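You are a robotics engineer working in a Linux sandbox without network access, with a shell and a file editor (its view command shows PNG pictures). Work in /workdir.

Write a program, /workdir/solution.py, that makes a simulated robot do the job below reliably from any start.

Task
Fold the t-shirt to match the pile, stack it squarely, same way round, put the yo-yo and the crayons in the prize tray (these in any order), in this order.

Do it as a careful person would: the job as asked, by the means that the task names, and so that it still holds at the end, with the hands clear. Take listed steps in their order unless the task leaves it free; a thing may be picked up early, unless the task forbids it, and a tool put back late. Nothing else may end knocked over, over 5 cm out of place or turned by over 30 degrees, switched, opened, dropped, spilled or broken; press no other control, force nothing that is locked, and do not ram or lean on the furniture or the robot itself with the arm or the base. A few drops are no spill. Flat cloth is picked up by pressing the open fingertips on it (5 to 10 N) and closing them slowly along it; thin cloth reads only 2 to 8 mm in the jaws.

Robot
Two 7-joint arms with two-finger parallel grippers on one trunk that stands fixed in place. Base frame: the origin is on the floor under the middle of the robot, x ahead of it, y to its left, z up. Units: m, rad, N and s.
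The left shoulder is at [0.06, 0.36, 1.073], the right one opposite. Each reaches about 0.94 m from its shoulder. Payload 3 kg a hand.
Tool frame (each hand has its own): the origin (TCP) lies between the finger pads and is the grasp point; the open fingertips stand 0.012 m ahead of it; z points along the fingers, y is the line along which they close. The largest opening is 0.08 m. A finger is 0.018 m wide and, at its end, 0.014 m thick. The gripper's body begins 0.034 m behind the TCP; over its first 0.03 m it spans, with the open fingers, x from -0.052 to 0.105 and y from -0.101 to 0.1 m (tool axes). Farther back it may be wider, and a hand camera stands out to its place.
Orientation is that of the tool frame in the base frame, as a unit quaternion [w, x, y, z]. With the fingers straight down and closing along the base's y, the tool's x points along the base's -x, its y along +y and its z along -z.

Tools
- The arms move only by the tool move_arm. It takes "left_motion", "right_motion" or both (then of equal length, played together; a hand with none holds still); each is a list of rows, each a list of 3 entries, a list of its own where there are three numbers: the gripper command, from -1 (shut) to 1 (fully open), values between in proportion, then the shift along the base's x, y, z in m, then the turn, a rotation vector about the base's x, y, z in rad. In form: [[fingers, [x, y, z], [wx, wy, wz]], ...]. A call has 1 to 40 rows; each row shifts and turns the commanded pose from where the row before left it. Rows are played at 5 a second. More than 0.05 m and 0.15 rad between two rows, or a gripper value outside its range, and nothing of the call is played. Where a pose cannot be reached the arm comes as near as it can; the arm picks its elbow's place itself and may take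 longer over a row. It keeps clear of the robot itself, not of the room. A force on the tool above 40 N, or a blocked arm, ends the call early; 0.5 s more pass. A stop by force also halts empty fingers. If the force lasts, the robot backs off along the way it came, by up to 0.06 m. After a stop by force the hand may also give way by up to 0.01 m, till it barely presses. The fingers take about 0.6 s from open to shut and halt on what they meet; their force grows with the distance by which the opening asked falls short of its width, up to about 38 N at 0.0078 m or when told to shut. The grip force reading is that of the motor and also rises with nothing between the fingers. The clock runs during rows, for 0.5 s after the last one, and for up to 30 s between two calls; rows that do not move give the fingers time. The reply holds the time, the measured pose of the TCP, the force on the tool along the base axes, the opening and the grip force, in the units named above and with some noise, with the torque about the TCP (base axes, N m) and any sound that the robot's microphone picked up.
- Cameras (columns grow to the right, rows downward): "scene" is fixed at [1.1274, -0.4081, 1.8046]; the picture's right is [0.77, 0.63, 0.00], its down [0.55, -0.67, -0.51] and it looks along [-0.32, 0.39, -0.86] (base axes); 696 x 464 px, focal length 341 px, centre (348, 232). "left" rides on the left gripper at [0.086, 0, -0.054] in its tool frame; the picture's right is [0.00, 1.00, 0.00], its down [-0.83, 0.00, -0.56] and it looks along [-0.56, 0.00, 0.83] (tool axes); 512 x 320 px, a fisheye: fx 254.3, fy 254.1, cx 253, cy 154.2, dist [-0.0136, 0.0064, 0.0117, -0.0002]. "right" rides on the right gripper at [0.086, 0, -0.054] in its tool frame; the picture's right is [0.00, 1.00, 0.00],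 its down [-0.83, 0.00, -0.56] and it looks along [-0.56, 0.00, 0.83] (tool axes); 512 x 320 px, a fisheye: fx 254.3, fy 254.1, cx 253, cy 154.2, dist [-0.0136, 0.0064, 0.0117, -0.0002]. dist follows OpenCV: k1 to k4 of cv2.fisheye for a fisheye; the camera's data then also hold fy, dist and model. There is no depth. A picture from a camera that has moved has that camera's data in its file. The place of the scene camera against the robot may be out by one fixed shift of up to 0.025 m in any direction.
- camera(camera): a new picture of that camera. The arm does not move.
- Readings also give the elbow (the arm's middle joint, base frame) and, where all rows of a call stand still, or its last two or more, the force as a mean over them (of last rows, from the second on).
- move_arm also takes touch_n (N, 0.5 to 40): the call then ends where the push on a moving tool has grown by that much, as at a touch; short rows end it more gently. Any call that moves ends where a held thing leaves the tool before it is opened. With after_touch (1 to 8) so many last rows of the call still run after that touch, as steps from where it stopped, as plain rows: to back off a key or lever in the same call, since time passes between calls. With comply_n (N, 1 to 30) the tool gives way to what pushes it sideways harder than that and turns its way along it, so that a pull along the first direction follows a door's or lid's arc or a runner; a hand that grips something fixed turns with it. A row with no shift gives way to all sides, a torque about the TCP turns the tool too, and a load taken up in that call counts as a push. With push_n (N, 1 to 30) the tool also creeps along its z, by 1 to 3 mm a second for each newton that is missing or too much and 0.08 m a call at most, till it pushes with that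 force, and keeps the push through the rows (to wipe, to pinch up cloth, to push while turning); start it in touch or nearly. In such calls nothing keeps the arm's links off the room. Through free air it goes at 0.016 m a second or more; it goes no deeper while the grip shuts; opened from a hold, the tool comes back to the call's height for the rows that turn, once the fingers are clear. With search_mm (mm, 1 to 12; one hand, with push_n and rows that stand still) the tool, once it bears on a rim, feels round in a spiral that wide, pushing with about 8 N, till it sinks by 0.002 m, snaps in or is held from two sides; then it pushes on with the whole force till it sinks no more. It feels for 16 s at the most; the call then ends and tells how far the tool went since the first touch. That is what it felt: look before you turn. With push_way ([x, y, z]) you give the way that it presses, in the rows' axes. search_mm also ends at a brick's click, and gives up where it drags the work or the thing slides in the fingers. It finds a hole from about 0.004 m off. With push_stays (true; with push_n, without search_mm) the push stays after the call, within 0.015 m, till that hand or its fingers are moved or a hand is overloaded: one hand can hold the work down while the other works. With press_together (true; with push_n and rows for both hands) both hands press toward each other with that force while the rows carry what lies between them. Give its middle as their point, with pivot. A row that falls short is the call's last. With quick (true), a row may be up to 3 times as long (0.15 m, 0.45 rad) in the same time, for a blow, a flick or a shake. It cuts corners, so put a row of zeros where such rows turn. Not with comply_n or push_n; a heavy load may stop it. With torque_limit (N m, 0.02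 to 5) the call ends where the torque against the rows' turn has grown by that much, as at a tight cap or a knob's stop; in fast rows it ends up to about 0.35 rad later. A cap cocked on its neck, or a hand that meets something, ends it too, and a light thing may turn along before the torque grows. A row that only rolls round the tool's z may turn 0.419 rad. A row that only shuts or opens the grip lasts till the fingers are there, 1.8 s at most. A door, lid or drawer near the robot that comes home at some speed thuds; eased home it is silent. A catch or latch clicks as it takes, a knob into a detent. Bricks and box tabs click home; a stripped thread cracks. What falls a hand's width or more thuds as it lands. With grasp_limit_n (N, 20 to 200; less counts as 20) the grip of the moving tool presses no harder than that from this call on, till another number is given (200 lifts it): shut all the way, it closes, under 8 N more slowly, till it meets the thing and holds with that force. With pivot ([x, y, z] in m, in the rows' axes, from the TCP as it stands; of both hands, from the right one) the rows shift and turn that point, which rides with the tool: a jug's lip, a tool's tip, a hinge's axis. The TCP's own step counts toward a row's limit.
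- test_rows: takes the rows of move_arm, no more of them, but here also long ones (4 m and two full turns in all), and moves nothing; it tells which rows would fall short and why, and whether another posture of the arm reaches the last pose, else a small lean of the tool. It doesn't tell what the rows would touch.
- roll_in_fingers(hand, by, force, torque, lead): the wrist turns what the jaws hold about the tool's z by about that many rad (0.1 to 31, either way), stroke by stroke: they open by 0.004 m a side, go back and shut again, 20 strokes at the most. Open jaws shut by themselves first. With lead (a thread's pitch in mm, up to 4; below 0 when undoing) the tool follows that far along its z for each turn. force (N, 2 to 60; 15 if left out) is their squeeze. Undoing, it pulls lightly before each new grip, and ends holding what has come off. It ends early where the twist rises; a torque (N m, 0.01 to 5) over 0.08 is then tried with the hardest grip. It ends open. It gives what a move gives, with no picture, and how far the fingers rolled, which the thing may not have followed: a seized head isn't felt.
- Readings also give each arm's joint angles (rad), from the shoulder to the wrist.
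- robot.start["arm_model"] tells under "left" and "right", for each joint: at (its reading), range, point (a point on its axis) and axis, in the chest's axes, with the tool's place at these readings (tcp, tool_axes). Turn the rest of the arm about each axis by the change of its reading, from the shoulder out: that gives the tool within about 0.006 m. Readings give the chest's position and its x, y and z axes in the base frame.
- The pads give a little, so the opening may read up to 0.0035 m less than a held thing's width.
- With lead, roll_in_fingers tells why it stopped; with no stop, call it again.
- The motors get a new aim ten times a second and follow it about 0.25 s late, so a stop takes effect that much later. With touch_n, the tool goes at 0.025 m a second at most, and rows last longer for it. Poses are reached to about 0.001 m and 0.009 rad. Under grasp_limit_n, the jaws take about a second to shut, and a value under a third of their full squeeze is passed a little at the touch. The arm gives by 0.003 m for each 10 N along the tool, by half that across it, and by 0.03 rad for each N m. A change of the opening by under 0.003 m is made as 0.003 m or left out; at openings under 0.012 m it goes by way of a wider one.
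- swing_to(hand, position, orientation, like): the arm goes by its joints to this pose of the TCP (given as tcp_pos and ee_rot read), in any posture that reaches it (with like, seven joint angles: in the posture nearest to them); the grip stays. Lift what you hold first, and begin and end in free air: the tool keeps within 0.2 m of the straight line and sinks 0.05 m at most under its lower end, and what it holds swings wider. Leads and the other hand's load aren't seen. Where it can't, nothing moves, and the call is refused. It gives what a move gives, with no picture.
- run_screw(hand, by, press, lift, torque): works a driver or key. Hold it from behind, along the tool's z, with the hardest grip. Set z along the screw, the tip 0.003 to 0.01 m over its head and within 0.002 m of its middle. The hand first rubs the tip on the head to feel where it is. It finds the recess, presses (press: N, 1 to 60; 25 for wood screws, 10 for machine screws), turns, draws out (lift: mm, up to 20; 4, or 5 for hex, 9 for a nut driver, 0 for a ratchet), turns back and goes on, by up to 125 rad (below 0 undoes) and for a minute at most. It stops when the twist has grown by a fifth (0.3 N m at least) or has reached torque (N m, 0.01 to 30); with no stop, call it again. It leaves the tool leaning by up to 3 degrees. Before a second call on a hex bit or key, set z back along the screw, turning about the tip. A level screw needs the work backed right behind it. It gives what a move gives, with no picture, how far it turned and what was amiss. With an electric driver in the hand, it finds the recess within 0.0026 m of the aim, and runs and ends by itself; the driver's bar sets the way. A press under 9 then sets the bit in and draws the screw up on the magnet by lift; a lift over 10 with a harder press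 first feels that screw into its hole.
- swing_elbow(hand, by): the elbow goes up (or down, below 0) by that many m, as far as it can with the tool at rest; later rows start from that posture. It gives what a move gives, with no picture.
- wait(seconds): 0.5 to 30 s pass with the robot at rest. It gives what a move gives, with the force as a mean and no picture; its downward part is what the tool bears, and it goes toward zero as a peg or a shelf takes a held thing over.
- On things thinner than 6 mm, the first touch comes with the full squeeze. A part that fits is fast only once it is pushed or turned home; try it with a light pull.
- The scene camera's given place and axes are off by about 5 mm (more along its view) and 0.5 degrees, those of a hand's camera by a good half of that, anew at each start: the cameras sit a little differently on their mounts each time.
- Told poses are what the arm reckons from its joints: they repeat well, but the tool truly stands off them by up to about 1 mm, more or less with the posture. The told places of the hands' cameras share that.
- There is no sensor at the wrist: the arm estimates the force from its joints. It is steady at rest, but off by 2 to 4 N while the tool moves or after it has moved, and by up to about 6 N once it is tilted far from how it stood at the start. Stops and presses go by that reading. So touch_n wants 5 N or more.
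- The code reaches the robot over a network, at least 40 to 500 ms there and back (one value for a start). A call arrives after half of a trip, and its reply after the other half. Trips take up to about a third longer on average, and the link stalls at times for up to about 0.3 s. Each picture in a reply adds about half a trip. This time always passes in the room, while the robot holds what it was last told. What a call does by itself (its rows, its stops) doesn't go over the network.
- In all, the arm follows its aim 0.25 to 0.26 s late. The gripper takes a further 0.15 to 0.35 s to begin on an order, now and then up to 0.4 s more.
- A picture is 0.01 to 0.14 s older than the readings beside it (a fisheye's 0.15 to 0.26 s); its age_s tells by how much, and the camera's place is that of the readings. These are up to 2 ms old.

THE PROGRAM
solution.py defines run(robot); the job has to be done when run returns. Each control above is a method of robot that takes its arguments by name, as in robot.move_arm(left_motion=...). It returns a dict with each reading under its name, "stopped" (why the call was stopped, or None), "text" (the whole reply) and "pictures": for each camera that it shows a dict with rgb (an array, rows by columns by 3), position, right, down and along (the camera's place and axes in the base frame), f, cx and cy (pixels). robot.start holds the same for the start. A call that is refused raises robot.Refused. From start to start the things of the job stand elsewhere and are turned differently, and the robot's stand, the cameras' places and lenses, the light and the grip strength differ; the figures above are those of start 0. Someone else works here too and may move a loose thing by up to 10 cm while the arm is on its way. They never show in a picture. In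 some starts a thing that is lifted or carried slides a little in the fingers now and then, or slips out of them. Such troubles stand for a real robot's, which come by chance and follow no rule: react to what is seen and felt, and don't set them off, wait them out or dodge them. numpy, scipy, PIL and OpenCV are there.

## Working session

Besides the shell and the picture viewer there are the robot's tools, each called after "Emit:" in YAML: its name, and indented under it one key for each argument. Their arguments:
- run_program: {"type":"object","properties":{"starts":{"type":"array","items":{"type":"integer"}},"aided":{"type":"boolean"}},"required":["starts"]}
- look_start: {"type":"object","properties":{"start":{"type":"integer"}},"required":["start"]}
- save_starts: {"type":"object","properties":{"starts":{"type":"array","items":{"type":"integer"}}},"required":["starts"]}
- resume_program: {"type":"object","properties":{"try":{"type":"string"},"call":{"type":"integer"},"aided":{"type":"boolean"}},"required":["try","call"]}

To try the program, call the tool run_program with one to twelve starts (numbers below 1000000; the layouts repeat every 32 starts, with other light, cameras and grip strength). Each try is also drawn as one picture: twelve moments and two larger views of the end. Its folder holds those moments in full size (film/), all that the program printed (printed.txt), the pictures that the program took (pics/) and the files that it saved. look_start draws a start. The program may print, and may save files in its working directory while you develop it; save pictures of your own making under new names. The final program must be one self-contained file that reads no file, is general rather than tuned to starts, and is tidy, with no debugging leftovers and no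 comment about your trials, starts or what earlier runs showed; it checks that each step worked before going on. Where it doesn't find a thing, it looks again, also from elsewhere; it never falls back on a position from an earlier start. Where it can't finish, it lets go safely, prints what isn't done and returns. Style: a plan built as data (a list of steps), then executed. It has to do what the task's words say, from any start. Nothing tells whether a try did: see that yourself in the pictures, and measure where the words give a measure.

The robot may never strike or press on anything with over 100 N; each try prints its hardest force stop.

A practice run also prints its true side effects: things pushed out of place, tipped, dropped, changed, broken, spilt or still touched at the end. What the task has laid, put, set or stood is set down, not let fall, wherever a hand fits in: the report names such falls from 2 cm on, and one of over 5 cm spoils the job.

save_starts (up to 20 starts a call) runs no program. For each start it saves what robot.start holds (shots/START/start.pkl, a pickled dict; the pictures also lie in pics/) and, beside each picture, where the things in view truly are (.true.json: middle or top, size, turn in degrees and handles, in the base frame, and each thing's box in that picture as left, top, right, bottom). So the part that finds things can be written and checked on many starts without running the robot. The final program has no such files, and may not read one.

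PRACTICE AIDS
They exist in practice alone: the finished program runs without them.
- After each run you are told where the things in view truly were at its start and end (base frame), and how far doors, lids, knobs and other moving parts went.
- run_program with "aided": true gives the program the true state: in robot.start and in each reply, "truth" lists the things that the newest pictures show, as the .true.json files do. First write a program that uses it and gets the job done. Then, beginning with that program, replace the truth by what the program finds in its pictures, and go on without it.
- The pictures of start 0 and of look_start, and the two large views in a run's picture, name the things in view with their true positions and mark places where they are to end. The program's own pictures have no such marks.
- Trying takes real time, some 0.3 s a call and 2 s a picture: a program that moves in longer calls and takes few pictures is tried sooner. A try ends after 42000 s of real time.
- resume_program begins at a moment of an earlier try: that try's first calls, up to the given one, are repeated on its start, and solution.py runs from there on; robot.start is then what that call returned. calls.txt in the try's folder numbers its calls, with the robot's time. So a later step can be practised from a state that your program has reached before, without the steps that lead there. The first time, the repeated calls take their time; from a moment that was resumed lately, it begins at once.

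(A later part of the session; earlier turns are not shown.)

View /workdir/tmp/m.png

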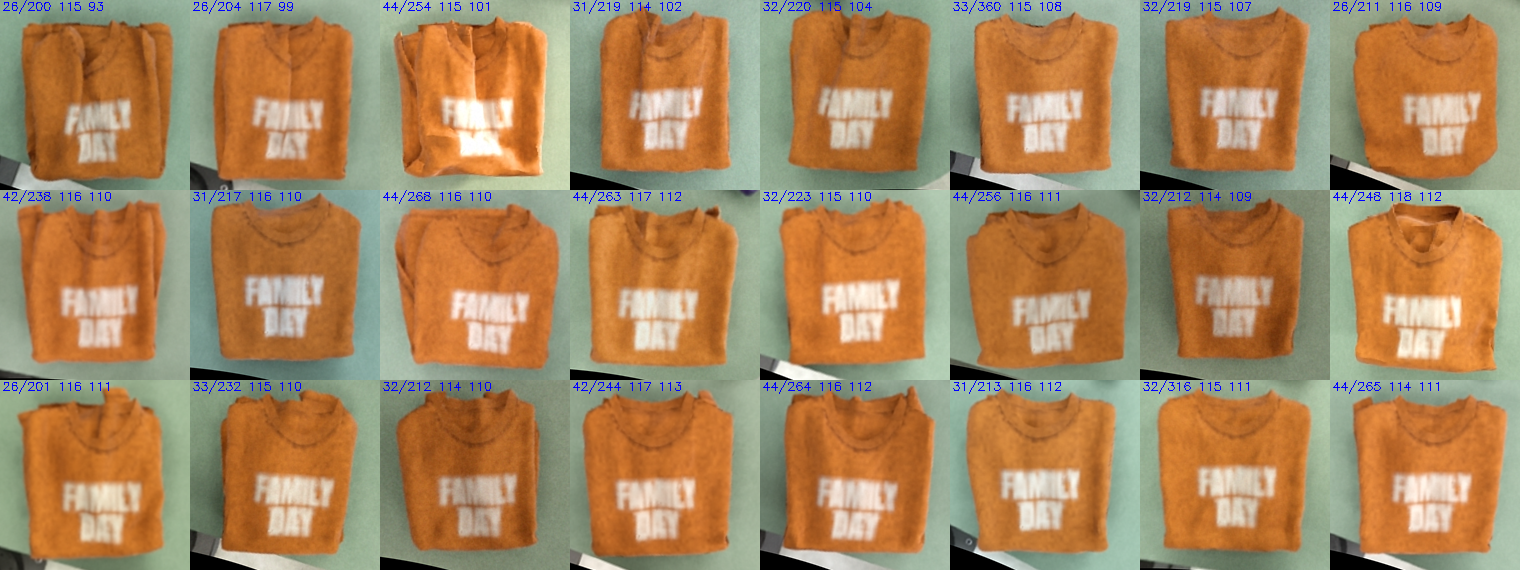

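```bash
cd /workdir; wc -l src/*; cat src/g_stack.py
```

```text
   111 src/a_head.py
   226 src/b_vision.py
   212 src/c_arms.py
   114 src/d_table.py
   250 src/e_work.py
   297 src/f_fold.py
   266 src/g_stack.py
   288 src/h_toys.py
    69 src/i_plan.py
  1833 total


# ---------------------------------------------------------------- the pile

# The waist is pinched well inside its edges and through every layer, or the hanging flaps would swing open.
WAIST_INSET, WAIST_GAP, ALL_LAYERS = 0.038, 0.06, 0.0051
HALF_HANGING = NECK_SIDE[0] - WAIST - WAIST_GAP / 2 + 0.01
FOLD_HOLD = np.array([-0.09, 0.06])
# While the halves hang, the fingers point toward each other (a share per waypoint), so that the sides do not flare.
ROLL = np.array([0, 1, 1, 1, 1, 1, 1, 0.8, 0.3, 0, 0])
GYRATION = 0.088
FOLDED_THICKNESS = 0.035
# The pile looks so much smaller than it is, since its edges are rounded, and its sides run together at this angle.
ROUNDING, PILE_TAPER = 0.01, 0.045
BARE_TILTS, COVERED_TILTS = (0, -0.15, -0.3), (0.5, 0.4)


def steered(pile, goal):
    """How near to the goal one push takes the pile when the fingers slip along its side, as tilted ones do."""
    shift, turn = goal.centre - pile.centre, wrap(goal.angle - pile.angle)
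    skew = wrap(bearing(shift) - turn / 2 - pile.angle, np.pi / 2)
    heading = way(bearing(shift) - skew * 0.04 / (shift @ shift + 0.04))
    return Box(pile.centre + shift @ heading * heading, pile.size, goal.angle)


class Stacker(Folder):
    def cloth_on_pile(self, height):
        """The outline and the print of what lies at that height where the pile is."""
        last = self.table.things['pile']
        centre, clear_of_strip = last.centre, self.strip.outside(GRID) > 0 if self.strip else True
        for distance, margin in ((0.42, 0.075), (0.47, 0.045), (0.55, 0.18)):
            picture = self.look(centre, distance)
            view = picture.from_above(self.table.z + height)
            draw(self, picture, None, along_edges(last.corners(), 0.008), height, last.centre, (180, 144))  #dbg
            nearby = last.outside(GRID) < (margin if self.home else 0.18)
            for blob in things_in(view, 'cloth', nearby & clear_of_strip)[:1]:
                centre = GRID[blob].mean(0)
                size_fits = not self.home or 0.75 < blob.sum() * CELL ** 2 / last.size.prod() < 1.3
                if size_fits and wholly_seen(hull(blob), view):
                    return outline_of(blob), lettering(blob, view)
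        raise Trouble('the pile is not as it should be')

    def see_pile(self):
        """Looks at the pile from above. The angle of its box is the way from the print to the collar."""
        outline, letters = self.cloth_on_pile(0.75 * self.table.pile_height)
        pile, last = Box.around(outline), self.table.things['pile']
        if self.home and np.abs(pile.facing(last.angle).size - self.home.size).max() > 0.025:
            raise Trouble('the pile has lost its shape')
        if self.home:
            pile = pile.facing(last.angle)
        elif len(letters) * CELL ** 2 > 0.4 * PRINT_AREA:
            pile = pile.facing(pile.angle + np.pi / 2 * pile.local(letters).std(0).argmin())
            pile = pile.facing(pile.angle + np.pi * (pile.local(letters)[:, 0].mean() > 0))
        else:
            raise Trouble('the print on the pile does not show')
        self.table.things['pile'] = pile
        log('pile', self.table.things['pile'])  #dbg
        return self.table.things['pile']

    def measure_pile(self):
        table = self.table
        near_corner = max(table.things['pile'].corners(0.05),
                          key=lambda corner: max(reach_to_spare(hand, corner) for hand in SIDE))
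        table.pile_height = self.feel_height(near_corner, table.z + 0.06) - table.z
        self.home = self.see_pile()
        self.half_width = self.home.size[1] / 2 - 0.0055
        self.berth = next(self.berths(), None)
        log('berth', self.berth)  #dbg

    def berths(self, strip=None):
        """Where one push could take the pile for both hands to lay the shirt on it, the best first."""
        pile, found, ignore = self.table.things['pile'], [], ['pile'] if strip else ['pile', *TOYS]
        shifts = 0.02 * np.array(list(product(range(-25, 26), repeat=2)))
        skews, centres = wrap(bearing(shifts) - pile.angle, np.pi / 2), pile.centre + shifts
        for turn in angles_about(0, 0.75):
            outline = centres[:, None] + turned(along_edges(pile.corners(), 0.05) - pile.centre, turn)
            room = self.table.room(outline, ignore)
            fits = (np.minimum(room, strip.outside(outline) - 0.005) if strip else room).min(1) > 0.01
            askew = np.abs(skews - turn / 2) * shifts.any(1)
            fits &= (askew < min(0.3, 0.45 - abs(turn) / 2)) & (abs(turn) <= 3 * length(shifts))
            fits |= ~shifts.any(1) & (turn == 0)
            costs = length(shifts) + 0.1 * abs(turn) + 0.2 * askew + 0.1 * shifts.any(1)
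            for hand, side in SIDE.items():
                laid, raised = (centres + turned(FOLD_HOLD * [1, side] + [back, 0], pile.angle + turn)
                                for back in (0, HALF_HANGING + 0.035))
                spare = np.minimum(reach_to_spare(hand, laid, STACKING_REACH),
                                   reach_to_spare(hand, raised, RAISED_REACH))
                costs += 4 * np.maximum(0.04 - spare, 0)
                costs += sum(2 * np.maximum(-reach_to_spare(arm, laid, (0.28, 1)), 0) for arm in SIDE)
                fits &= spare > 0
            found += [(costs[i], Box(centres[i], pile.size, pile.angle + turn)) for i in np.flatnonzero(fits)]
        for cost, berth in sorted(found, key=lambda item: item[0])[:150]:
            berth = pile if np.array_equal(berth.centre, pile.centre) else berth
            berth.cost = cost
            pushes = (pile, berth, BARE_TILTS), (berth, steered(berth, self.home), COVERED_TILTS)
            if berth is pile or all(self.plan_push(*push, ignore, slack=0.005) for push in pushes):
                yield berth

    def plan_push(self, pile, goal, tilts, ignore=('pile',), slack=0.018):
        """A hand and its poses for pushing the pile by its lowest shirt.

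        A tilt keeps the hand off what lies on top; the pile is then brought sideways by a swerve."""
        shift, turn = goal.centre - pile.centre, wrap(goal.angle - pile.angle)
        face = pile.facing(bearing(shift) - turn / 2)
        skew = wrap(bearing(shift) - turn / 2 - face.angle)
        swerve, slant = skew * (tilts == COVERED_TILTS), PILE_TAPER * np.sin(face.angle - pile.angle)
        balanced = -face.size[0] / 2 * np.tan(skew - swerve) - GYRATION ** 2 * turn / max(length(shift), 0.01)

        def pose(aside, yaw, tilt, share, off=0.0, up=0.0):
            bend = swerve * share * (1 - share)
            angle = face.angle + share * turn + 6 * bend
            centre = pile.centre + share * shift + bend * (2 * share - 1) * turned(shift, np.pi / 2)
            place = centre + turned([-face.size[0] / 2 - 0.009 - off * (1 + tilt / 2), aside], angle)
            return np.r_[place, self.table.z + 0.002 + fingertip_drop(tilt) + up, yaw + angle - face.angle,
                         tilt * way(angle - slant)]
        stations = [(0, 0.025, 0.08), (0, 0.025), *zip(np.linspace(0, 1, 7)), (1, 0.025), (1, 0.025, 0.08)]
        hands = [(hand, yaw) for hand in sorted(SIDE, key=lambda hand: -SIDE[hand] * pile.centre[1])
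                 for yaw in yaws_for(hand, pile.centre + shift / 2, way(face.angle - slant + np.pi / 2))]
        asides = np.clip(balanced + np.array([0, 0.025, -0.025]), -0.045, 0.045)
        for aside, camera_high, tilt, (hand, yaw) in product(asides, (True, False), tilts, hands):
            if camera_high != ((np.cos(yaw - face.angle) < 0) == (tilt > 0)):
                continue
            path = np.array([pose(aside, yaw, tilt, *station) for station in stations])
            path[[0, -1]] = [shifted(hand, raised, 0) for raised in path[[0, -1]]]
            if not (overstretch(hand, path[:, :3], path[:, 4:]).max() > slack
                    or np.abs(path[:, 3] - middle_yaw(hand, path)).max() > YAW_PLAY
                    or any(self.table.clash(station, WIDE_OPEN, ignore) for station in path)):
                return hand, path
        return None

    def push_pile(self, goal, tilts):
        pile = self.table.things['pile']
        hand, path = self.plan_push(pile, goal, tilts) or (None, None)
        if not hand or self.arms.shortfall({hand: path}) > 0.004:
            raise OutOfReach('the pile is out of reach')
        log('push', hand, path[2], path[-3])  #dbg
        self.arms.gap[hand] = WIDE_OPEN
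        self.arms.travel({**ASIDE, hand: path[0]}, self.table.z + 0.16)
        stuck = self.arms.move({hand: path[1:-2]}, speed=0.025, touch_n=18)
        start, end = path[2], self.arms.pose(hand)
        turn = end[3] - start[3]
        self.table.things['pile'] = Box(end[:2] + turned(pile.centre - start[:2], turn), pile.size, pile.angle + turn)
        self.arms.move({hand: end + path[-2:] - path[-3]}, speed=0.1)
        if stuck:
            raise Trouble('the pile does not slide')

    def plan_stacking(self, pile, shift=np.zeros(2), most_cost=2.5):
        """Plans to pinch both sides of the strip halfway between collar and hem, and to lay it on the pile."""
        x, y = self.strip.local(self.shirt.outline).T
        hem, collar = np.median(x[(x < 0) & (np.abs(y) < 0.07)]), x.max()
        over_the_edge = max(0, STRIP_LENGTH - (collar - hem)) * -np.sign(self.strip.local(pile.centre)[0])
        waist = (hem + collar + over_the_edge) / 2 + 0.003
        edges = [np.median(y[(np.abs(x - waist) < 0.02) & (y * side > 0)]) - side * WAIST_INSET
                 for side in SIDE.values()]
        hold = np.array([FOLD_HOLD[0], np.ptp(edges) / 2 + 0.005])
        places, goals = self.strip.place([[waist, edge] for edge in edges]) + shift, pile.place([hold, hold * [1, -1]])
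        routes = lay_routes(places, goals, [descent(HALF_HANGING, HALF_HANGING)] * 2, -way(pile.angle),
                            base=self.table.pile_height + 0.006, lift=STRAIGHT_LIFT)
        roll = ROLL * np.interp(np.ptp(y[x > collar - 0.1]) - pile.size[1], (-0.005, 0.017), (0.17, 0.26))
        inward = unit((routes[1] - routes[0])[:, :2]) * roll[:, None]
        grips = {hand: Grip(way(self.strip.angle), route, SIDE[hand] * inward) for hand, route in zip(SIDE, routes)}
        return self.plan_paths([grips], most_cost)

    def choose_berth(self):
        """The best berth that the arms can serve, and how far the strip has to give way to it along its length."""
        strip, options = self.strip, []
        away = -np.sign(strip.local(self.table.things['pile'].centre)[0]) * way(strip.angle)
        for distance in np.arange(0, 0.18, 0.04):
            moved = Box(strip.centre + distance * away, strip.size, strip.angle)
            on_toys = sum(max(0, 0.03 - moved.outside(self.table.things[toy].centre)) for toy in TOYS)
            bother = distance and distance + 0.06 + 3 * on_toys
            options += [(berth.cost + bother, berth, distance * away)
                        for berth in islice(self.berths(moved), 0, 21, 10)]
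        for most_cost, (_, berth, shift) in product((1.0, 1.6), sorted(options, key=lambda option: option[0])):
            with suppress(Trouble):
                self.plan_stacking(berth, shift, most_cost)
                log('berth', berth, shift, [round(o[0], 2) for o in options])  #dbg
                return berth, shift
        raise Trouble('there is no room for the pile where both hands reach')

    def drag_strip(self, shift):
        strip = self.strip
        end = strip.centre + unit(shift) * (strip.size[0] / 2 - 0.035)
        route = [np.r_[end + share * (shift + 0.01 * unit(shift)), up, 0]
                 for share, up in ((0, PINCH_HEIGHT), (0, 0.022), (1, 0.022))]
        paths = self.plan_paths([{hand: Grip(shift, np.array(route))} for hand in SIDE])
        self.pinch(paths)
        self.arms.move({hand: path[1:] for hand, path in paths.items()}, speed=0.06)
        self.let_go(paths, 0.01 * unit(shift))
        self.table.things['shirt'].centre = strip.centre + shift / 2
        self.see_strip()

    def fetch_pile(self):
        berth, shift = self.choose_berth()
        if shift.any():
            self.drag_strip(shift)
        if berth is not self.table.things['pile']:
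            self.push_pile(berth, BARE_TILTS)
        self.see_pile()
        self.see_strip()
        self.stacking = self.plan_stacking(self.table.things['pile'])

    def stack(self):
        """Lifts the strip by its waist, so that it folds in half, and lays it on the pile."""
        pile, paths = self.table.things['pile'], self.stacking
        self.shirt = self.strip = None
        self.pinch(paths, WAIST_GAP, ALL_LAYERS, -0.003)
        self.lift_and_lay(paths, speed=0.18)
        self.let_go(paths, -0.02 * way(pile.angle))
        self.on_pile, self.table.pile_topping = Box(np.zeros(2), pile.size, 0), FOLDED_THICKNESS

    def see_stacked(self):
        """The stacked shirt's outline, its print and the box round its body, in the pile's axes."""
        pile = self.table.things['pile']
        outline, letters = map(pile.local, self.cloth_on_pile(self.table.pile_height + FOLDED_THICKNESS / 2))
        x, y = (outline - outline.mean(0)).T
        sides = [(np.abs(x) < 0.07) & (y * side > 0) for side in (1, -1)]
        return outline, letters, Box.around(outline, np.mean([np.polyfit(x[edge], y[edge], 1)[0] for edge in sides]))

    def check_stack(self):
        pile = self.table.things['pile']
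        outline, letters, self.on_pile = self.see_stacked()
        x, y = self.on_pile.local(outline).T
        sticking_out = max(np.max(y * side) - np.median(side * y[(np.abs(x) < 0.08) & (y * side > 0)])
                           for side in (1, -1))
        off_edges = np.abs(np.abs([outline.min(0), outline.max(0)]) - pile.size / 2).max()
        off_middle = abs(self.on_pile.local(letters.mean(0))[1]) if len(letters) else np.inf
        log('final', pile.size, outline.min(0), outline.max(0), 'size', self.on_pile.size, 'out/edge/mid/turn', np.array([sticking_out, off_edges, off_middle, self.on_pile.angle]), 'widths', np.array([np.ptp(y[np.abs(x - k) < 0.008]) for k in (-0.08, 0, 0.07)])); snap(self)  #dbg
        off_size = np.abs(self.on_pile.size - pile.size - ROUNDING).max()
        if sticking_out > 0.02 or off_edges > 0.027 or off_middle > 0.025 or off_size > 0.026:
            raise Trouble('the shirt does not lie neatly')

    def unstack(self):
        """Takes the shirt off the pile by its shoulders and lays it out on the table."""
        pile, points = self.table.things['pile'], np.array([shoulder_point(side * 0.085) for side in SIDE.values()])
        _, neck, angle = self.lay_site(('right', 'left'), self.fold_line(-1), pile.centre)
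        hanging, self.table.pile_topping = points[0, 0] - HEM[0], 0
        shoulders = pile.place(self.on_pile.place(points + [self.on_pile.size[0] / 2 - 0.02, 0]))
        routes = lay_routes(shoulders, neck + turned(points, angle), [descent(hanging, hanging)] * 2, way(angle))
        for route in routes:
            route[0, 2] += self.table.pile_height + 0.006
        paths = self.plan_paths([{hand: Grip(way(pile.angle), route) for hand, route in zip(SIDE, routes)}])
        self.pinch(paths)
        self.on_pile, self.heading, self.table.things['shirt'].centre = None, angle, neck + WAIST * way(angle)
        self.lift_and_lay(paths)
        self.let_go(paths, 0.02 * way(angle))
        self.see_strip()

    def find_pile_again(self):
        """Updates the pile's place: by the shirt on it, if that hides it."""
        if not self.on_pile:
            return self.see_pile()
        last, seen = self.table.things['pile'], self.see_stacked()[2]
        angle = last.angle + seen.angle - self.on_pile.angle
        self.table.things['pile'] = Box(last.place(seen.centre) - turned(self.on_pile.centre, angle), last.size, angle)
        log('final', self.table.things['pile'].centre - self.home.centre, angle - self.home.angle, 'size', seen.size); snap(self)  #dbg
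        return self.table.things['pile']

    def return_pile(self):
        for allowed in (0.015, 0.03, 0.04):
            if not self.home or length(self.table.things['pile'].centre - self.home.centre) < allowed:
                return
            with suppress(OutOfReach):
                self.push_pile(steered(self.table.things['pile'], self.home), COVERED_TILTS)
                self.find_pile_again()
        raise Trouble('the pile is not back in its place')
```

```bash
cd /workdir; cat dev/pleat.py; cat src/i_plan.py
```

```text
import sys,glob,re,pickle
sys.path.insert(0,'/workdir/dev')
from pics import *
R=[]
for d in [d for b in sys.argv[1:] for d in sorted(glob.glob(f'/workdir/runs/{b}_start*'))]:
    t=open(d+'/log.txt').read()
    for m in re.finditer(r'^final.*out/edge',t,re.M):
        b=t[:m.start()]; n=re.findall(r'p\d\d\d_\w+',b)[-1]; z=float(re.search(r'table z (\S+)',t)[1]); pm=list(re.finditer(r'^pile (.*)',b,re.M))[-1]
        pile=eval(pm[1],{'Box':Box,'array':np.array,'np':np}); n0=re.findall(r'p\d\d\d_\w+',b[:pm.start()])[-1]; W=[]
        for k,h in ((n0,.031),(n,.0585)):
            p=Picture(pickle.load(open(f'{d}/{k}.pkl','rb')),Picture(pickle.load(open(glob.glob(f'{d}/p00[12]_{k[5:]}.pkl')[0],'rb'))).cast); v=p.from_above(z+h); bl=things_in(v,'cloth',pile.outside(GRID)<.03)[0]; le=pile.local(lettering(bl,v)); W.append((np.ptp(np.percentile(le[:,1],(1,99))),le[:,1].std(),np.ptp(np.percentile(le[:,0],(1,99))),len(le)*CELL**2))
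        g=np.linspace(.14,-.14,190); pts=pile.place(np.stack(np.meshgrid(g,g,indexing='ij'),-1))
        im=cv2.remap(np.ascontiguousarray(p.rgb[...,::-1]),*p.pixels(at_height(pts,z+.06)),cv2.INTER_CUBIC)
        name=d[15:17]+'/'+d[23:]; cv2.putText(im,'%s %.0f %.0f'%(name,1e3*W[0][0],1e3*W[1][0]),(2,10),0,.4,(255,0,0)); R.append((W[1][0]/W[0][0],name,im,W))
R.sort(key=lambda r:r[0]); print(' '.join('%s:%.2f'%(r[1],r[0]) for r in R)); print(np.mean([r[3] for r in R],0),np.std([r[3] for r in R],0)*1e3)
mont([r[2] for r in R[:24]],8)


# ---------------------------------------------------------------- the plan

@dataclass
class Step:
    """One step of the job. After a failure, mend runs and the plan goes on from so many steps back.

    When the tries are used up, or the clock is past the step's patience (s), the job goes on if the step is not
    vital; otherwise only the steps that tidy up follow."""
    aim: str
    action: Callable
    tries: int = 3
    back: int = 0
    mend: Callable = None
    vital: bool = True
    tidies: bool = False
    patience: float = np.inf


PLAN = [
    Step('find the things on the table', Job.survey, tries=2),
    Step('feel the height of the table', Job.feel_table),
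    Step('measure the pile', Job.measure_pile),
    Step('move the toys out of the way', Job.clear_work_area, tries=5, vital=False),
    Step('lay the shirt flat', Job.lay_flat, tries=4, patience=800),
    Step('fold its sides under', Job.fold_sides, tries=4, back=1, patience=750),
    Step('see that they are even', Job.check_strip, tries=4, back=2, patience=750),
    Step('slide the pile to where both hands reach it', Job.fetch_pile, mend=Job.see_pile),
    Step('fold the shirt in half onto the pile', Job.stack, back=2, patience=800),
    Step('see that it lies neatly', Job.check_stack, back=5, mend=Job.unstack, vital=False, patience=650),
    Step('bring the tray within reach', Job.draw_tray_in, tries=1, vital=False),
    Step('slide the pile back', Job.return_pile, tries=5, mend=Job.find_pile_again, vital=False, tidies=True),
    *(Step(f'put the {toy} in the tray', partial(Job.put_in_tray, name=toy), tries=8, vital=False) for toy in TOYS),
    Step('see that both toys lie in the tray', Job.check_tray, tries=2, back=2, vital=False),
    Step('take the hands away', Job.withdraw, tidies=True),
]


def attempt(job, action):
    """Returns whether the action worked. If not, the hands have let go."""
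    try:
        action(job)
        return True
    except (Trouble, job.arms.robot.Refused) as trouble:
        print('Trouble:', trouble)
        log('trouble', trouble)  #dbg
        with suppress(Trouble, job.arms.robot.Refused):
            job.back_off()
        return False


def run(robot):
    job, failures, done = Job(robot), Counter(), {}
    index, given_up = 0, False
    while index < len(PLAN):
        step = PLAN[index]
        log('STEP', step.aim)  #dbg
        done[step.aim] = (step.tidies or not given_up) and attempt(job, step.action)
        if not done[step.aim] and (step.tidies or not given_up):
            failures[index] += 1
            if failures[index] % step.tries and job.arms.reading['clock'] < step.patience:
                if not step.mend or attempt(job, step.mend) or not job.on_pile:
                    index -= step.back
                continue
            given_up = given_up or step.vital
        index += 1
    undone = [aim for aim in done if not done[aim]]
    print('Not done: ' + '; '.join(undone) if undone else 'All done.')
```

```bash
cd /workdir; cat src/a_head.py src/b_vision.py
```

```text
"""Fold a t-shirt like those on its pile, stack it there, then put the two toys in the prize tray."""
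from collections import Counter
from contextlib import suppress
from dataclasses import dataclass
from functools import partial
from itertools import islice, product
import re
from typing import Callable
import os, pickle, sys, time  #dbg

import cv2
import numpy as np
from scipy import ndimage
from scipy.spatial import cKDTree
from scipy.spatial.transform import Rotation
LOG = open('log.txt', 'w') if os.path.basename(os.path.dirname(os.getcwd())) == 'runs' else None  #dbg
DBG = os.environ.get('DBG')  #dbg
def log(*a): print(*a, file=LOG or sys.stdout, flush=True)  #dbg
np.set_printoptions(precision=3, suppress=True, linewidth=200)  #dbg


class Trouble(Exception):
    """A step did not go as it should."""


class OutOfReach(Trouble):
    """The arms cannot carry out a plan. Nothing has moved."""


# ---------------------------------------------------------------- plane geometry

def unit(v):
    return np.asarray(v, float) / (np.linalg.norm(v, axis=-1, keepdims=True) + 1e-12)


def length(v):
    return np.linalg.norm(v, axis=-1)


def bearing(v):
    return np.arctan2(v[..., 1], v[..., 0])


def way(angle):
    return np.stack([np.cos(angle), np.sin(angle)], -1)


def wrap(angle, period=2 * np.pi):
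    return (angle + period / 2) % period - period / 2


def turned(points, angle):
    return np.asarray(points) @ way(np.array([angle, angle + np.pi / 2]))


def at_height(xy, z):
    xy = np.asarray(xy, float)[..., :2]
    return np.concatenate([xy, np.full_like(xy[..., :1], z)], -1)


def along_edges(corners, step):
    """Evenly spaced points round a polygon."""
    pairs = zip(corners, np.roll(corners, -1, 0))
    return np.vstack([np.linspace(p, q, max(1, round(length(q - p) / step)), endpoint=False) for p, q in pairs])


def covering(corners, step=0.05):
    """Points round a polygon and across its inside."""
    rim = along_edges(corners, step)
    return np.vstack([rim, (rim[::2] + rim.mean(0)) / 2, rim.mean(0)])


def edge_directions(outline, reach=2):
    return unit(np.roll(outline, -reach, 0) - np.roll(outline, reach, 0))


@dataclass
class Box:
    """A rectangle on the table; size[0] is measured along its angle."""
    centre: np.ndarray
    size: np.ndarray
    angle: float

    @classmethod
    def around(cls, points, angle=None):
        """The tightest box round the points: at the given angle, else with its long side first."""
        if angle is None:
            _, size, degrees = cv2.minAreaRect(np.float32(points * 1000))
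            angle = np.radians(degrees + 90 * (size[1] > size[0]))
        local = turned(points, -angle)
        return cls(turned((local.min(0) + local.max(0)) / 2, angle), np.ptp(local, axis=0), angle)

    def facing(self, direction):
        """The same box, with its angle that of the side nearest to the direction."""
        quarters = round(float(wrap(direction - self.angle)) / (np.pi / 2))
        return Box(self.centre, np.roll(self.size, quarters), wrap(self.angle + quarters * np.pi / 2))

    def local(self, points):
        return turned(points - self.centre, -self.angle)

    def place(self, points):
        return self.centre + turned(points, self.angle)

    def corners(self, inset=0.0):
        return self.place(np.array([[1, 1], [-1, 1], [-1, -1], [1, -1]]) * (self.size / 2 - inset))

    def outside(self, points):
        """How far each point lies beyond the box's edges (below 0 inside)."""
        return (np.abs(self.local(points)) - self.size / 2).max(-1)


# ---------------------------------------------------------------- maps of the table, seen from above

CELL, GLARE = 0.0025, 247
ORIGIN = np.array([-0.2, -1.2])
GRID = ORIGIN + CELL * np.stack(np.meshgrid(np.arange(600), np.arange(960), indexing='ij'), -1)


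def sample(field, points):
    cells = np.clip(np.rint((np.asarray(points)[..., :2] - ORIGIN) / CELL), 0, np.array(field.shape) - 1).astype(int)
    return field[cells[..., 0], cells[..., 1]]


def depth(mask):
    """The distance to the mask's edge: above 0 inside, below 0 outside."""
    inner, outer = (cv2.distanceTransform(np.uint8(m), cv2.DIST_L2, 5) for m in (mask, ~mask))
    return CELL * np.clip(inner - outer, -1000, 1000)


def opened(mask, radius):
    return depth(depth(mask) > radius) >= -radius


def blobs(mask, least_area):
    """The mask's connected parts, largest first."""
    labels, _ = ndimage.label(mask)
    areas = np.bincount(labels.ravel())[1:] * CELL ** 2
    return [labels == i + 1 for i in np.argsort(-areas) if areas[i] >= least_area]


def hull(mask):
    corners = cv2.convexHull(cv2.findNonZero(np.uint8(mask)))
    return cv2.fillConvexPoly(np.zeros(mask.shape, np.uint8), corners, 1) > 0


def outline_of(mask):
    """Points 5 mm apart round a blob, counter-clockwise."""
    contours, _ = cv2.findContours(np.uint8(mask), cv2.RETR_EXTERNAL, cv2.CHAIN_APPROX_NONE)
    points = ORIGIN + CELL * max(contours, key=len)[:, 0, ::-1]
    points = ndimage.gaussian_filter1d(points, 1.0, axis=0, mode='wrap')
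    run = np.r_[0, np.cumsum(length(np.diff(points, axis=0)))]
    return np.stack([np.interp(np.arange(0, run[-1], 0.005), run, column) for column in points.T], -1)


class Picture:
    """A hand camera's picture, taken with open jaws, as two tints: how green and how warm each pixel is.

    The camera's colour cast is read off the white fingers, unless it is known already. Glare washes warmth out."""

    def __init__(self, shot, cast=None):
        self.rgb = shot['rgb']  #dbg
        self.camera = {key: np.asarray(value, float) for key, value in shot.items()
                       if key in ('position', 'right', 'down', 'along', 'f', 'fy', 'cx', 'cy', 'dist')}
        self.position = self.camera['position']
        red, green, blue = cv2.split(np.log(cv2.GaussianBlur(np.float32(shot['rgb']), (0, 0), 0.8) + 4))
        tints = np.dstack([green - (red + blue) / 2, red - blue])
        rows, columns = np.indices(red.shape)
        across, down = np.abs(columns - shot['cx']) / shot['f'], (rows - shot['cy']) / shot['f']
        fingers = (np.abs(across - 0.49) < 0.04) & (np.abs(down - 0.45) < 0.03)
        gripper = (down > 0.48) | ((down > 0.15) & (across > 0.28) & (across < 0.45 + down))
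        vignette = np.hypot(across, down) > 1.0
        self.cast = np.median(tints[fingers], 0) if cast is None else cast
        self.tints = np.float32(np.dstack([tints - self.cast, ~gripper & ~vignette]))
        self.tints[red > np.log(GLARE), 1] *= 1.5

    def pixels(self, points):
        c = self.camera
        x, y, z = ((points - self.position) @ c[axis] for axis in ('right', 'down', 'along'))
        off_axis = np.hypot(x, y) + 1e-9
        angle = np.minimum(np.arctan2(off_axis, z), 1.5)
        scale = angle * np.polyval(np.r_[c['dist'][::-1], 1], angle ** 2) / off_axis
        return np.float32(c['cx'] + c['f'] * scale * x), np.float32(c['cy'] + c['fy'] * scale * y)

    def from_above(self, z, grid=GRID):
        """What the picture shows at each place of the grid, taking all of it to lie at height z."""
        green, warm, clear = cv2.split(cv2.remap(self.tints, *self.pixels(at_height(grid, z)), cv2.INTER_LINEAR))
        kinds = {'table': (green > 0.06) & (np.abs(warm) < 0.35),
                 'cloth': (warm > 0.65) & (green > -0.17),
                 'yo-yo': (warm > 0.6) & (green < -0.28),
                 'crayons': (warm < -0.4) & (green > -0.17),
                 'tray': (warm < 0.1) & (green < -0.17),
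                 'seen': True}
        return {kind: mask & (clear > 0.99) for kind, mask in kinds.items()}


def height_where_views_agree(pictures, kind, heights, grid):
    """The height of a flat thing: that at which two pictures put it in the same place."""
    def mismatch(z):
        a, b = (picture.from_above(z, grid) for picture in pictures)
        both = a['seen'] & b['seen']
        return (((a[kind] ^ b[kind]) & both).sum() + 1) / (((a[kind] | b[kind]) & both).sum() + 1)
    return min(heights, key=mismatch)


def lettering(blob, view):
    """The places of the white print inside a blob of cloth."""
    places = GRID[(depth(blob) > 0.008) & view['seen'] & ~view['cloth'] & ~view['table'] & ~view['yo-yo']]
    return places[length(places - np.median(places, 0)) < 0.09] if len(places) else places


# ---------------------------------------------------------------- the shirt's pattern
# Its axes: x runs from the hem toward the collar, with the neck at 0; y is the distance from the middle line.

HALF_PATTERN = np.array([[-0.468, 0.170], [-0.193, 0.172], [-0.202, 0.212], [-0.118, 0.264],
                         [-0.044, 0.148], [-0.009, 0.066], [0.005, 0.058], [-0.008, 0.015]])
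HEM, SLEEVE, SHOULDER_END, NECK_SIDE = HALF_PATTERN[[0, 3, 4, 5]]
PRINT_MIDDLE, PRINT_AREA = np.array([-0.16, 0.0]), 0.008
WAIST, DIAGONAL = (HEM[0] + NECK_SIDE[0]) / 2, length(SLEEVE - HEM * [1, -1])
PATTERN = along_edges(np.vstack([HALF_PATTERN * [1, -1], HALF_PATTERN[::-1]]), 0.005)
PATTERN_EDGES = edge_directions(PATTERN)
EDGE_WEIGHT = 0.015


@dataclass
class Corner:
    """A corner of an outline. Its sharpness runs from 0 (none) over 0.7 (square) to 1."""
    index: int
    place: np.ndarray
    pointing: np.ndarray
    sharpness: float

    @property
    def grip(self):
        return self.place - self.pointing * np.interp(self.sharpness, (0.75, 0.95), (0.02, 0.035))


def corners_of(outline, trusted):
    pointing = (unit(outline - np.roll(outline, 7, 0)) + unit(outline - np.roll(outline, -7, 0))) / 2
    sharpness = (pointing * turned(edge_directions(outline, 7), -np.pi / 2)).sum(1)
    peaks = (sharpness == ndimage.maximum_filter1d(sharpness, 9, mode='wrap')) & (sharpness > 0.1) & trusted
    return [Corner(i, outline[i], unit(pointing[i]), sharpness[i]) for i in np.flatnonzero(peaks)]


class Shirt:
    """The shirt as it lies: its outline, and the flat pattern laid over it where the two agree best."""

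    def __init__(self, blob, view, hidden):
        self.blob, self.middle = blob, GRID[blob].mean(0)
        self.outline = outline_of(blob)
        self.true_edge = sample(depth(hidden), self.outline) < -0.008
        self.points, self.edges = self.outline[self.true_edge], edge_directions(self.outline)[self.true_edge]
        self.tree = cKDTree(np.hstack([self.points, EDGE_WEIGHT * self.edges]))
        self.corners, self.letters = corners_of(self.outline, self.true_edge), lettering(blob, view)
        self.face_up = len(self.letters) * CELL ** 2 > 0.1 * PRINT_AREA
        self.adopt(*max((self.refined(*guess) for guess in self.guesses()), key=lambda fit: self.merit(*fit)))
        self.recognised = self.merit(self.neck, self.angle) > (0.4 if self.print_shows() else 0.55)

    def adopt(self, neck, angle):
        self.neck, self.angle = neck, angle
        from_hidden_edge = cKDTree(self.outline[~self.true_edge]).query(self.place(PATTERN))[0]
        self.gaps = np.minimum(self.matches(neck, angle)[0], from_hidden_edge)

    def align(self, angle):
        """Lays the pattern's middle line through the print, at that angle. Returns the outline in its axes."""
        middle = self.letters.mean(0) if self.face_up else self.middle
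        outline = turned(self.outline - middle, -angle)
        neck = np.array([outline[:, 0].max() - PATTERN[:, 0].max(), 0])
        self.adopt(middle + turned(neck, angle), angle)
        return outline - neck

    def guesses(self):
        """Each pair of parallel bits of outline and pattern votes for a place of the neck."""
        found = []
        for angle in np.radians(np.arange(0, 360, 5)):
            seen, own = np.nonzero(self.edges @ turned(PATTERN_EDGES, angle).T > 0.98)
            necks = self.points[seen] - turned(PATTERN, angle)[own] - self.middle
            votes = ndimage.gaussian_filter(np.histogram2d(*necks.T, 100, [[-0.5, 0.5]] * 2)[0], 1.0)
            best = np.array(np.unravel_index(votes.argmax(), votes.shape))
            found.append((votes.max(), self.middle + best * 0.01 - 0.495, angle))
        return [guess[1:] for guess in sorted(found, key=lambda guess: -guess[0])[:24]]

    def matches(self, neck, angle):
        return self.tree.query(np.hstack([neck + turned(PATTERN, angle), EDGE_WEIGHT * turned(PATTERN_EDGES, angle)]))

    def refined(self, neck, angle):
        for tolerance in (0.025, 0.02, 0.015, 0.015, 0.012, 0.012):
            gaps, nearest = self.matches(neck, angle)
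            arms, normals = turned(PATTERN, angle), turned(PATTERN_EDGES, angle + np.pi / 2)
            weights = np.exp(-(gaps / tolerance) ** 2 / 2)
            errors = ((self.points[nearest] - neck - arms) * normals).sum(1)
            slopes = np.c_[normals, (turned(arms, np.pi / 2) * normals).sum(1)]
            step = np.linalg.solve(slopes.T * weights @ slopes + np.diag([1, 1, 0.05]), slopes.T @ (weights * errors))
            neck, angle = neck + step[:2], angle + step[2]
        return neck, wrap(angle)

    def merit(self, neck, angle):
        """The length of outline that agrees, less what speaks against this fit."""
        agreed = np.exp(-(self.matches(neck, angle)[0] / 0.009) ** 2 / 2).sum()
        polygon = np.float32(PATTERN[::3])
        astray = sum(cv2.pointPolygonTest(polygon, p.tolist(), True) < -0.025
                     for p in turned(self.points - neck, -angle))
        misprint = length(neck + turned(PRINT_MIDDLE, angle) - self.letters.mean(0)) if self.face_up else 0
        return 0.005 * (agreed - 0.5 * astray) - 3 * max(0, misprint - 0.04)

    def place(self, points):
        return self.neck + turned(points, self.angle)

    def inside(self, place, margin=0.012):
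        """The nearest place that lies at least that far within the cloth."""
        places = GRID[depth(self.blob) >= margin]
        return place if length(places - place).min() < CELL else places[length(places - place).argmin()]

    def flatness(self, point, reach=0.06):
        """The share of the pattern's edge round that point which the outline shows."""
        return np.mean(self.gaps[length(PATTERN - point) < reach] < 0.02)

    def print_shows(self):
        """Whether the chest is up, with no sleeve lying on it."""
        aside = turned(self.letters - self.neck, -self.angle)[:, 1]
        return min((aside > 0).sum(), (aside < 0).sum()) * CELL ** 2 > 0.3 * PRINT_AREA

    def corner_at(self, point, within):
        """The outline's corner that best stands for that corner of the pattern, if there is one."""
        near = [c for c in self.corners if c.sharpness > 0.4 and length(c.place - self.place(point)) < within]
        return min(near, key=lambda c: length(c.place - self.place(point)) - 0.05 * c.sharpness, default=None)

    def spot(self, point):
        """Where a point of the pattern lies, going by the outline next to it."""
        near, neck = length(PATTERN - point) < 0.07, self.neck
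        for _ in range(4):
            gaps, nearest = self.matches(neck, self.angle)
            normals, weights = turned(PATTERN_EDGES, self.angle + np.pi / 2), near * np.exp(-(gaps / 0.025) ** 2)
            errors = ((self.points[nearest] - neck - turned(PATTERN, self.angle)) * normals).sum(1)
            neck = neck + np.linalg.solve(normals.T * weights @ normals + 3 * np.eye(2), normals.T @ (weights * errors))
        return neck + turned(point, self.angle)
```

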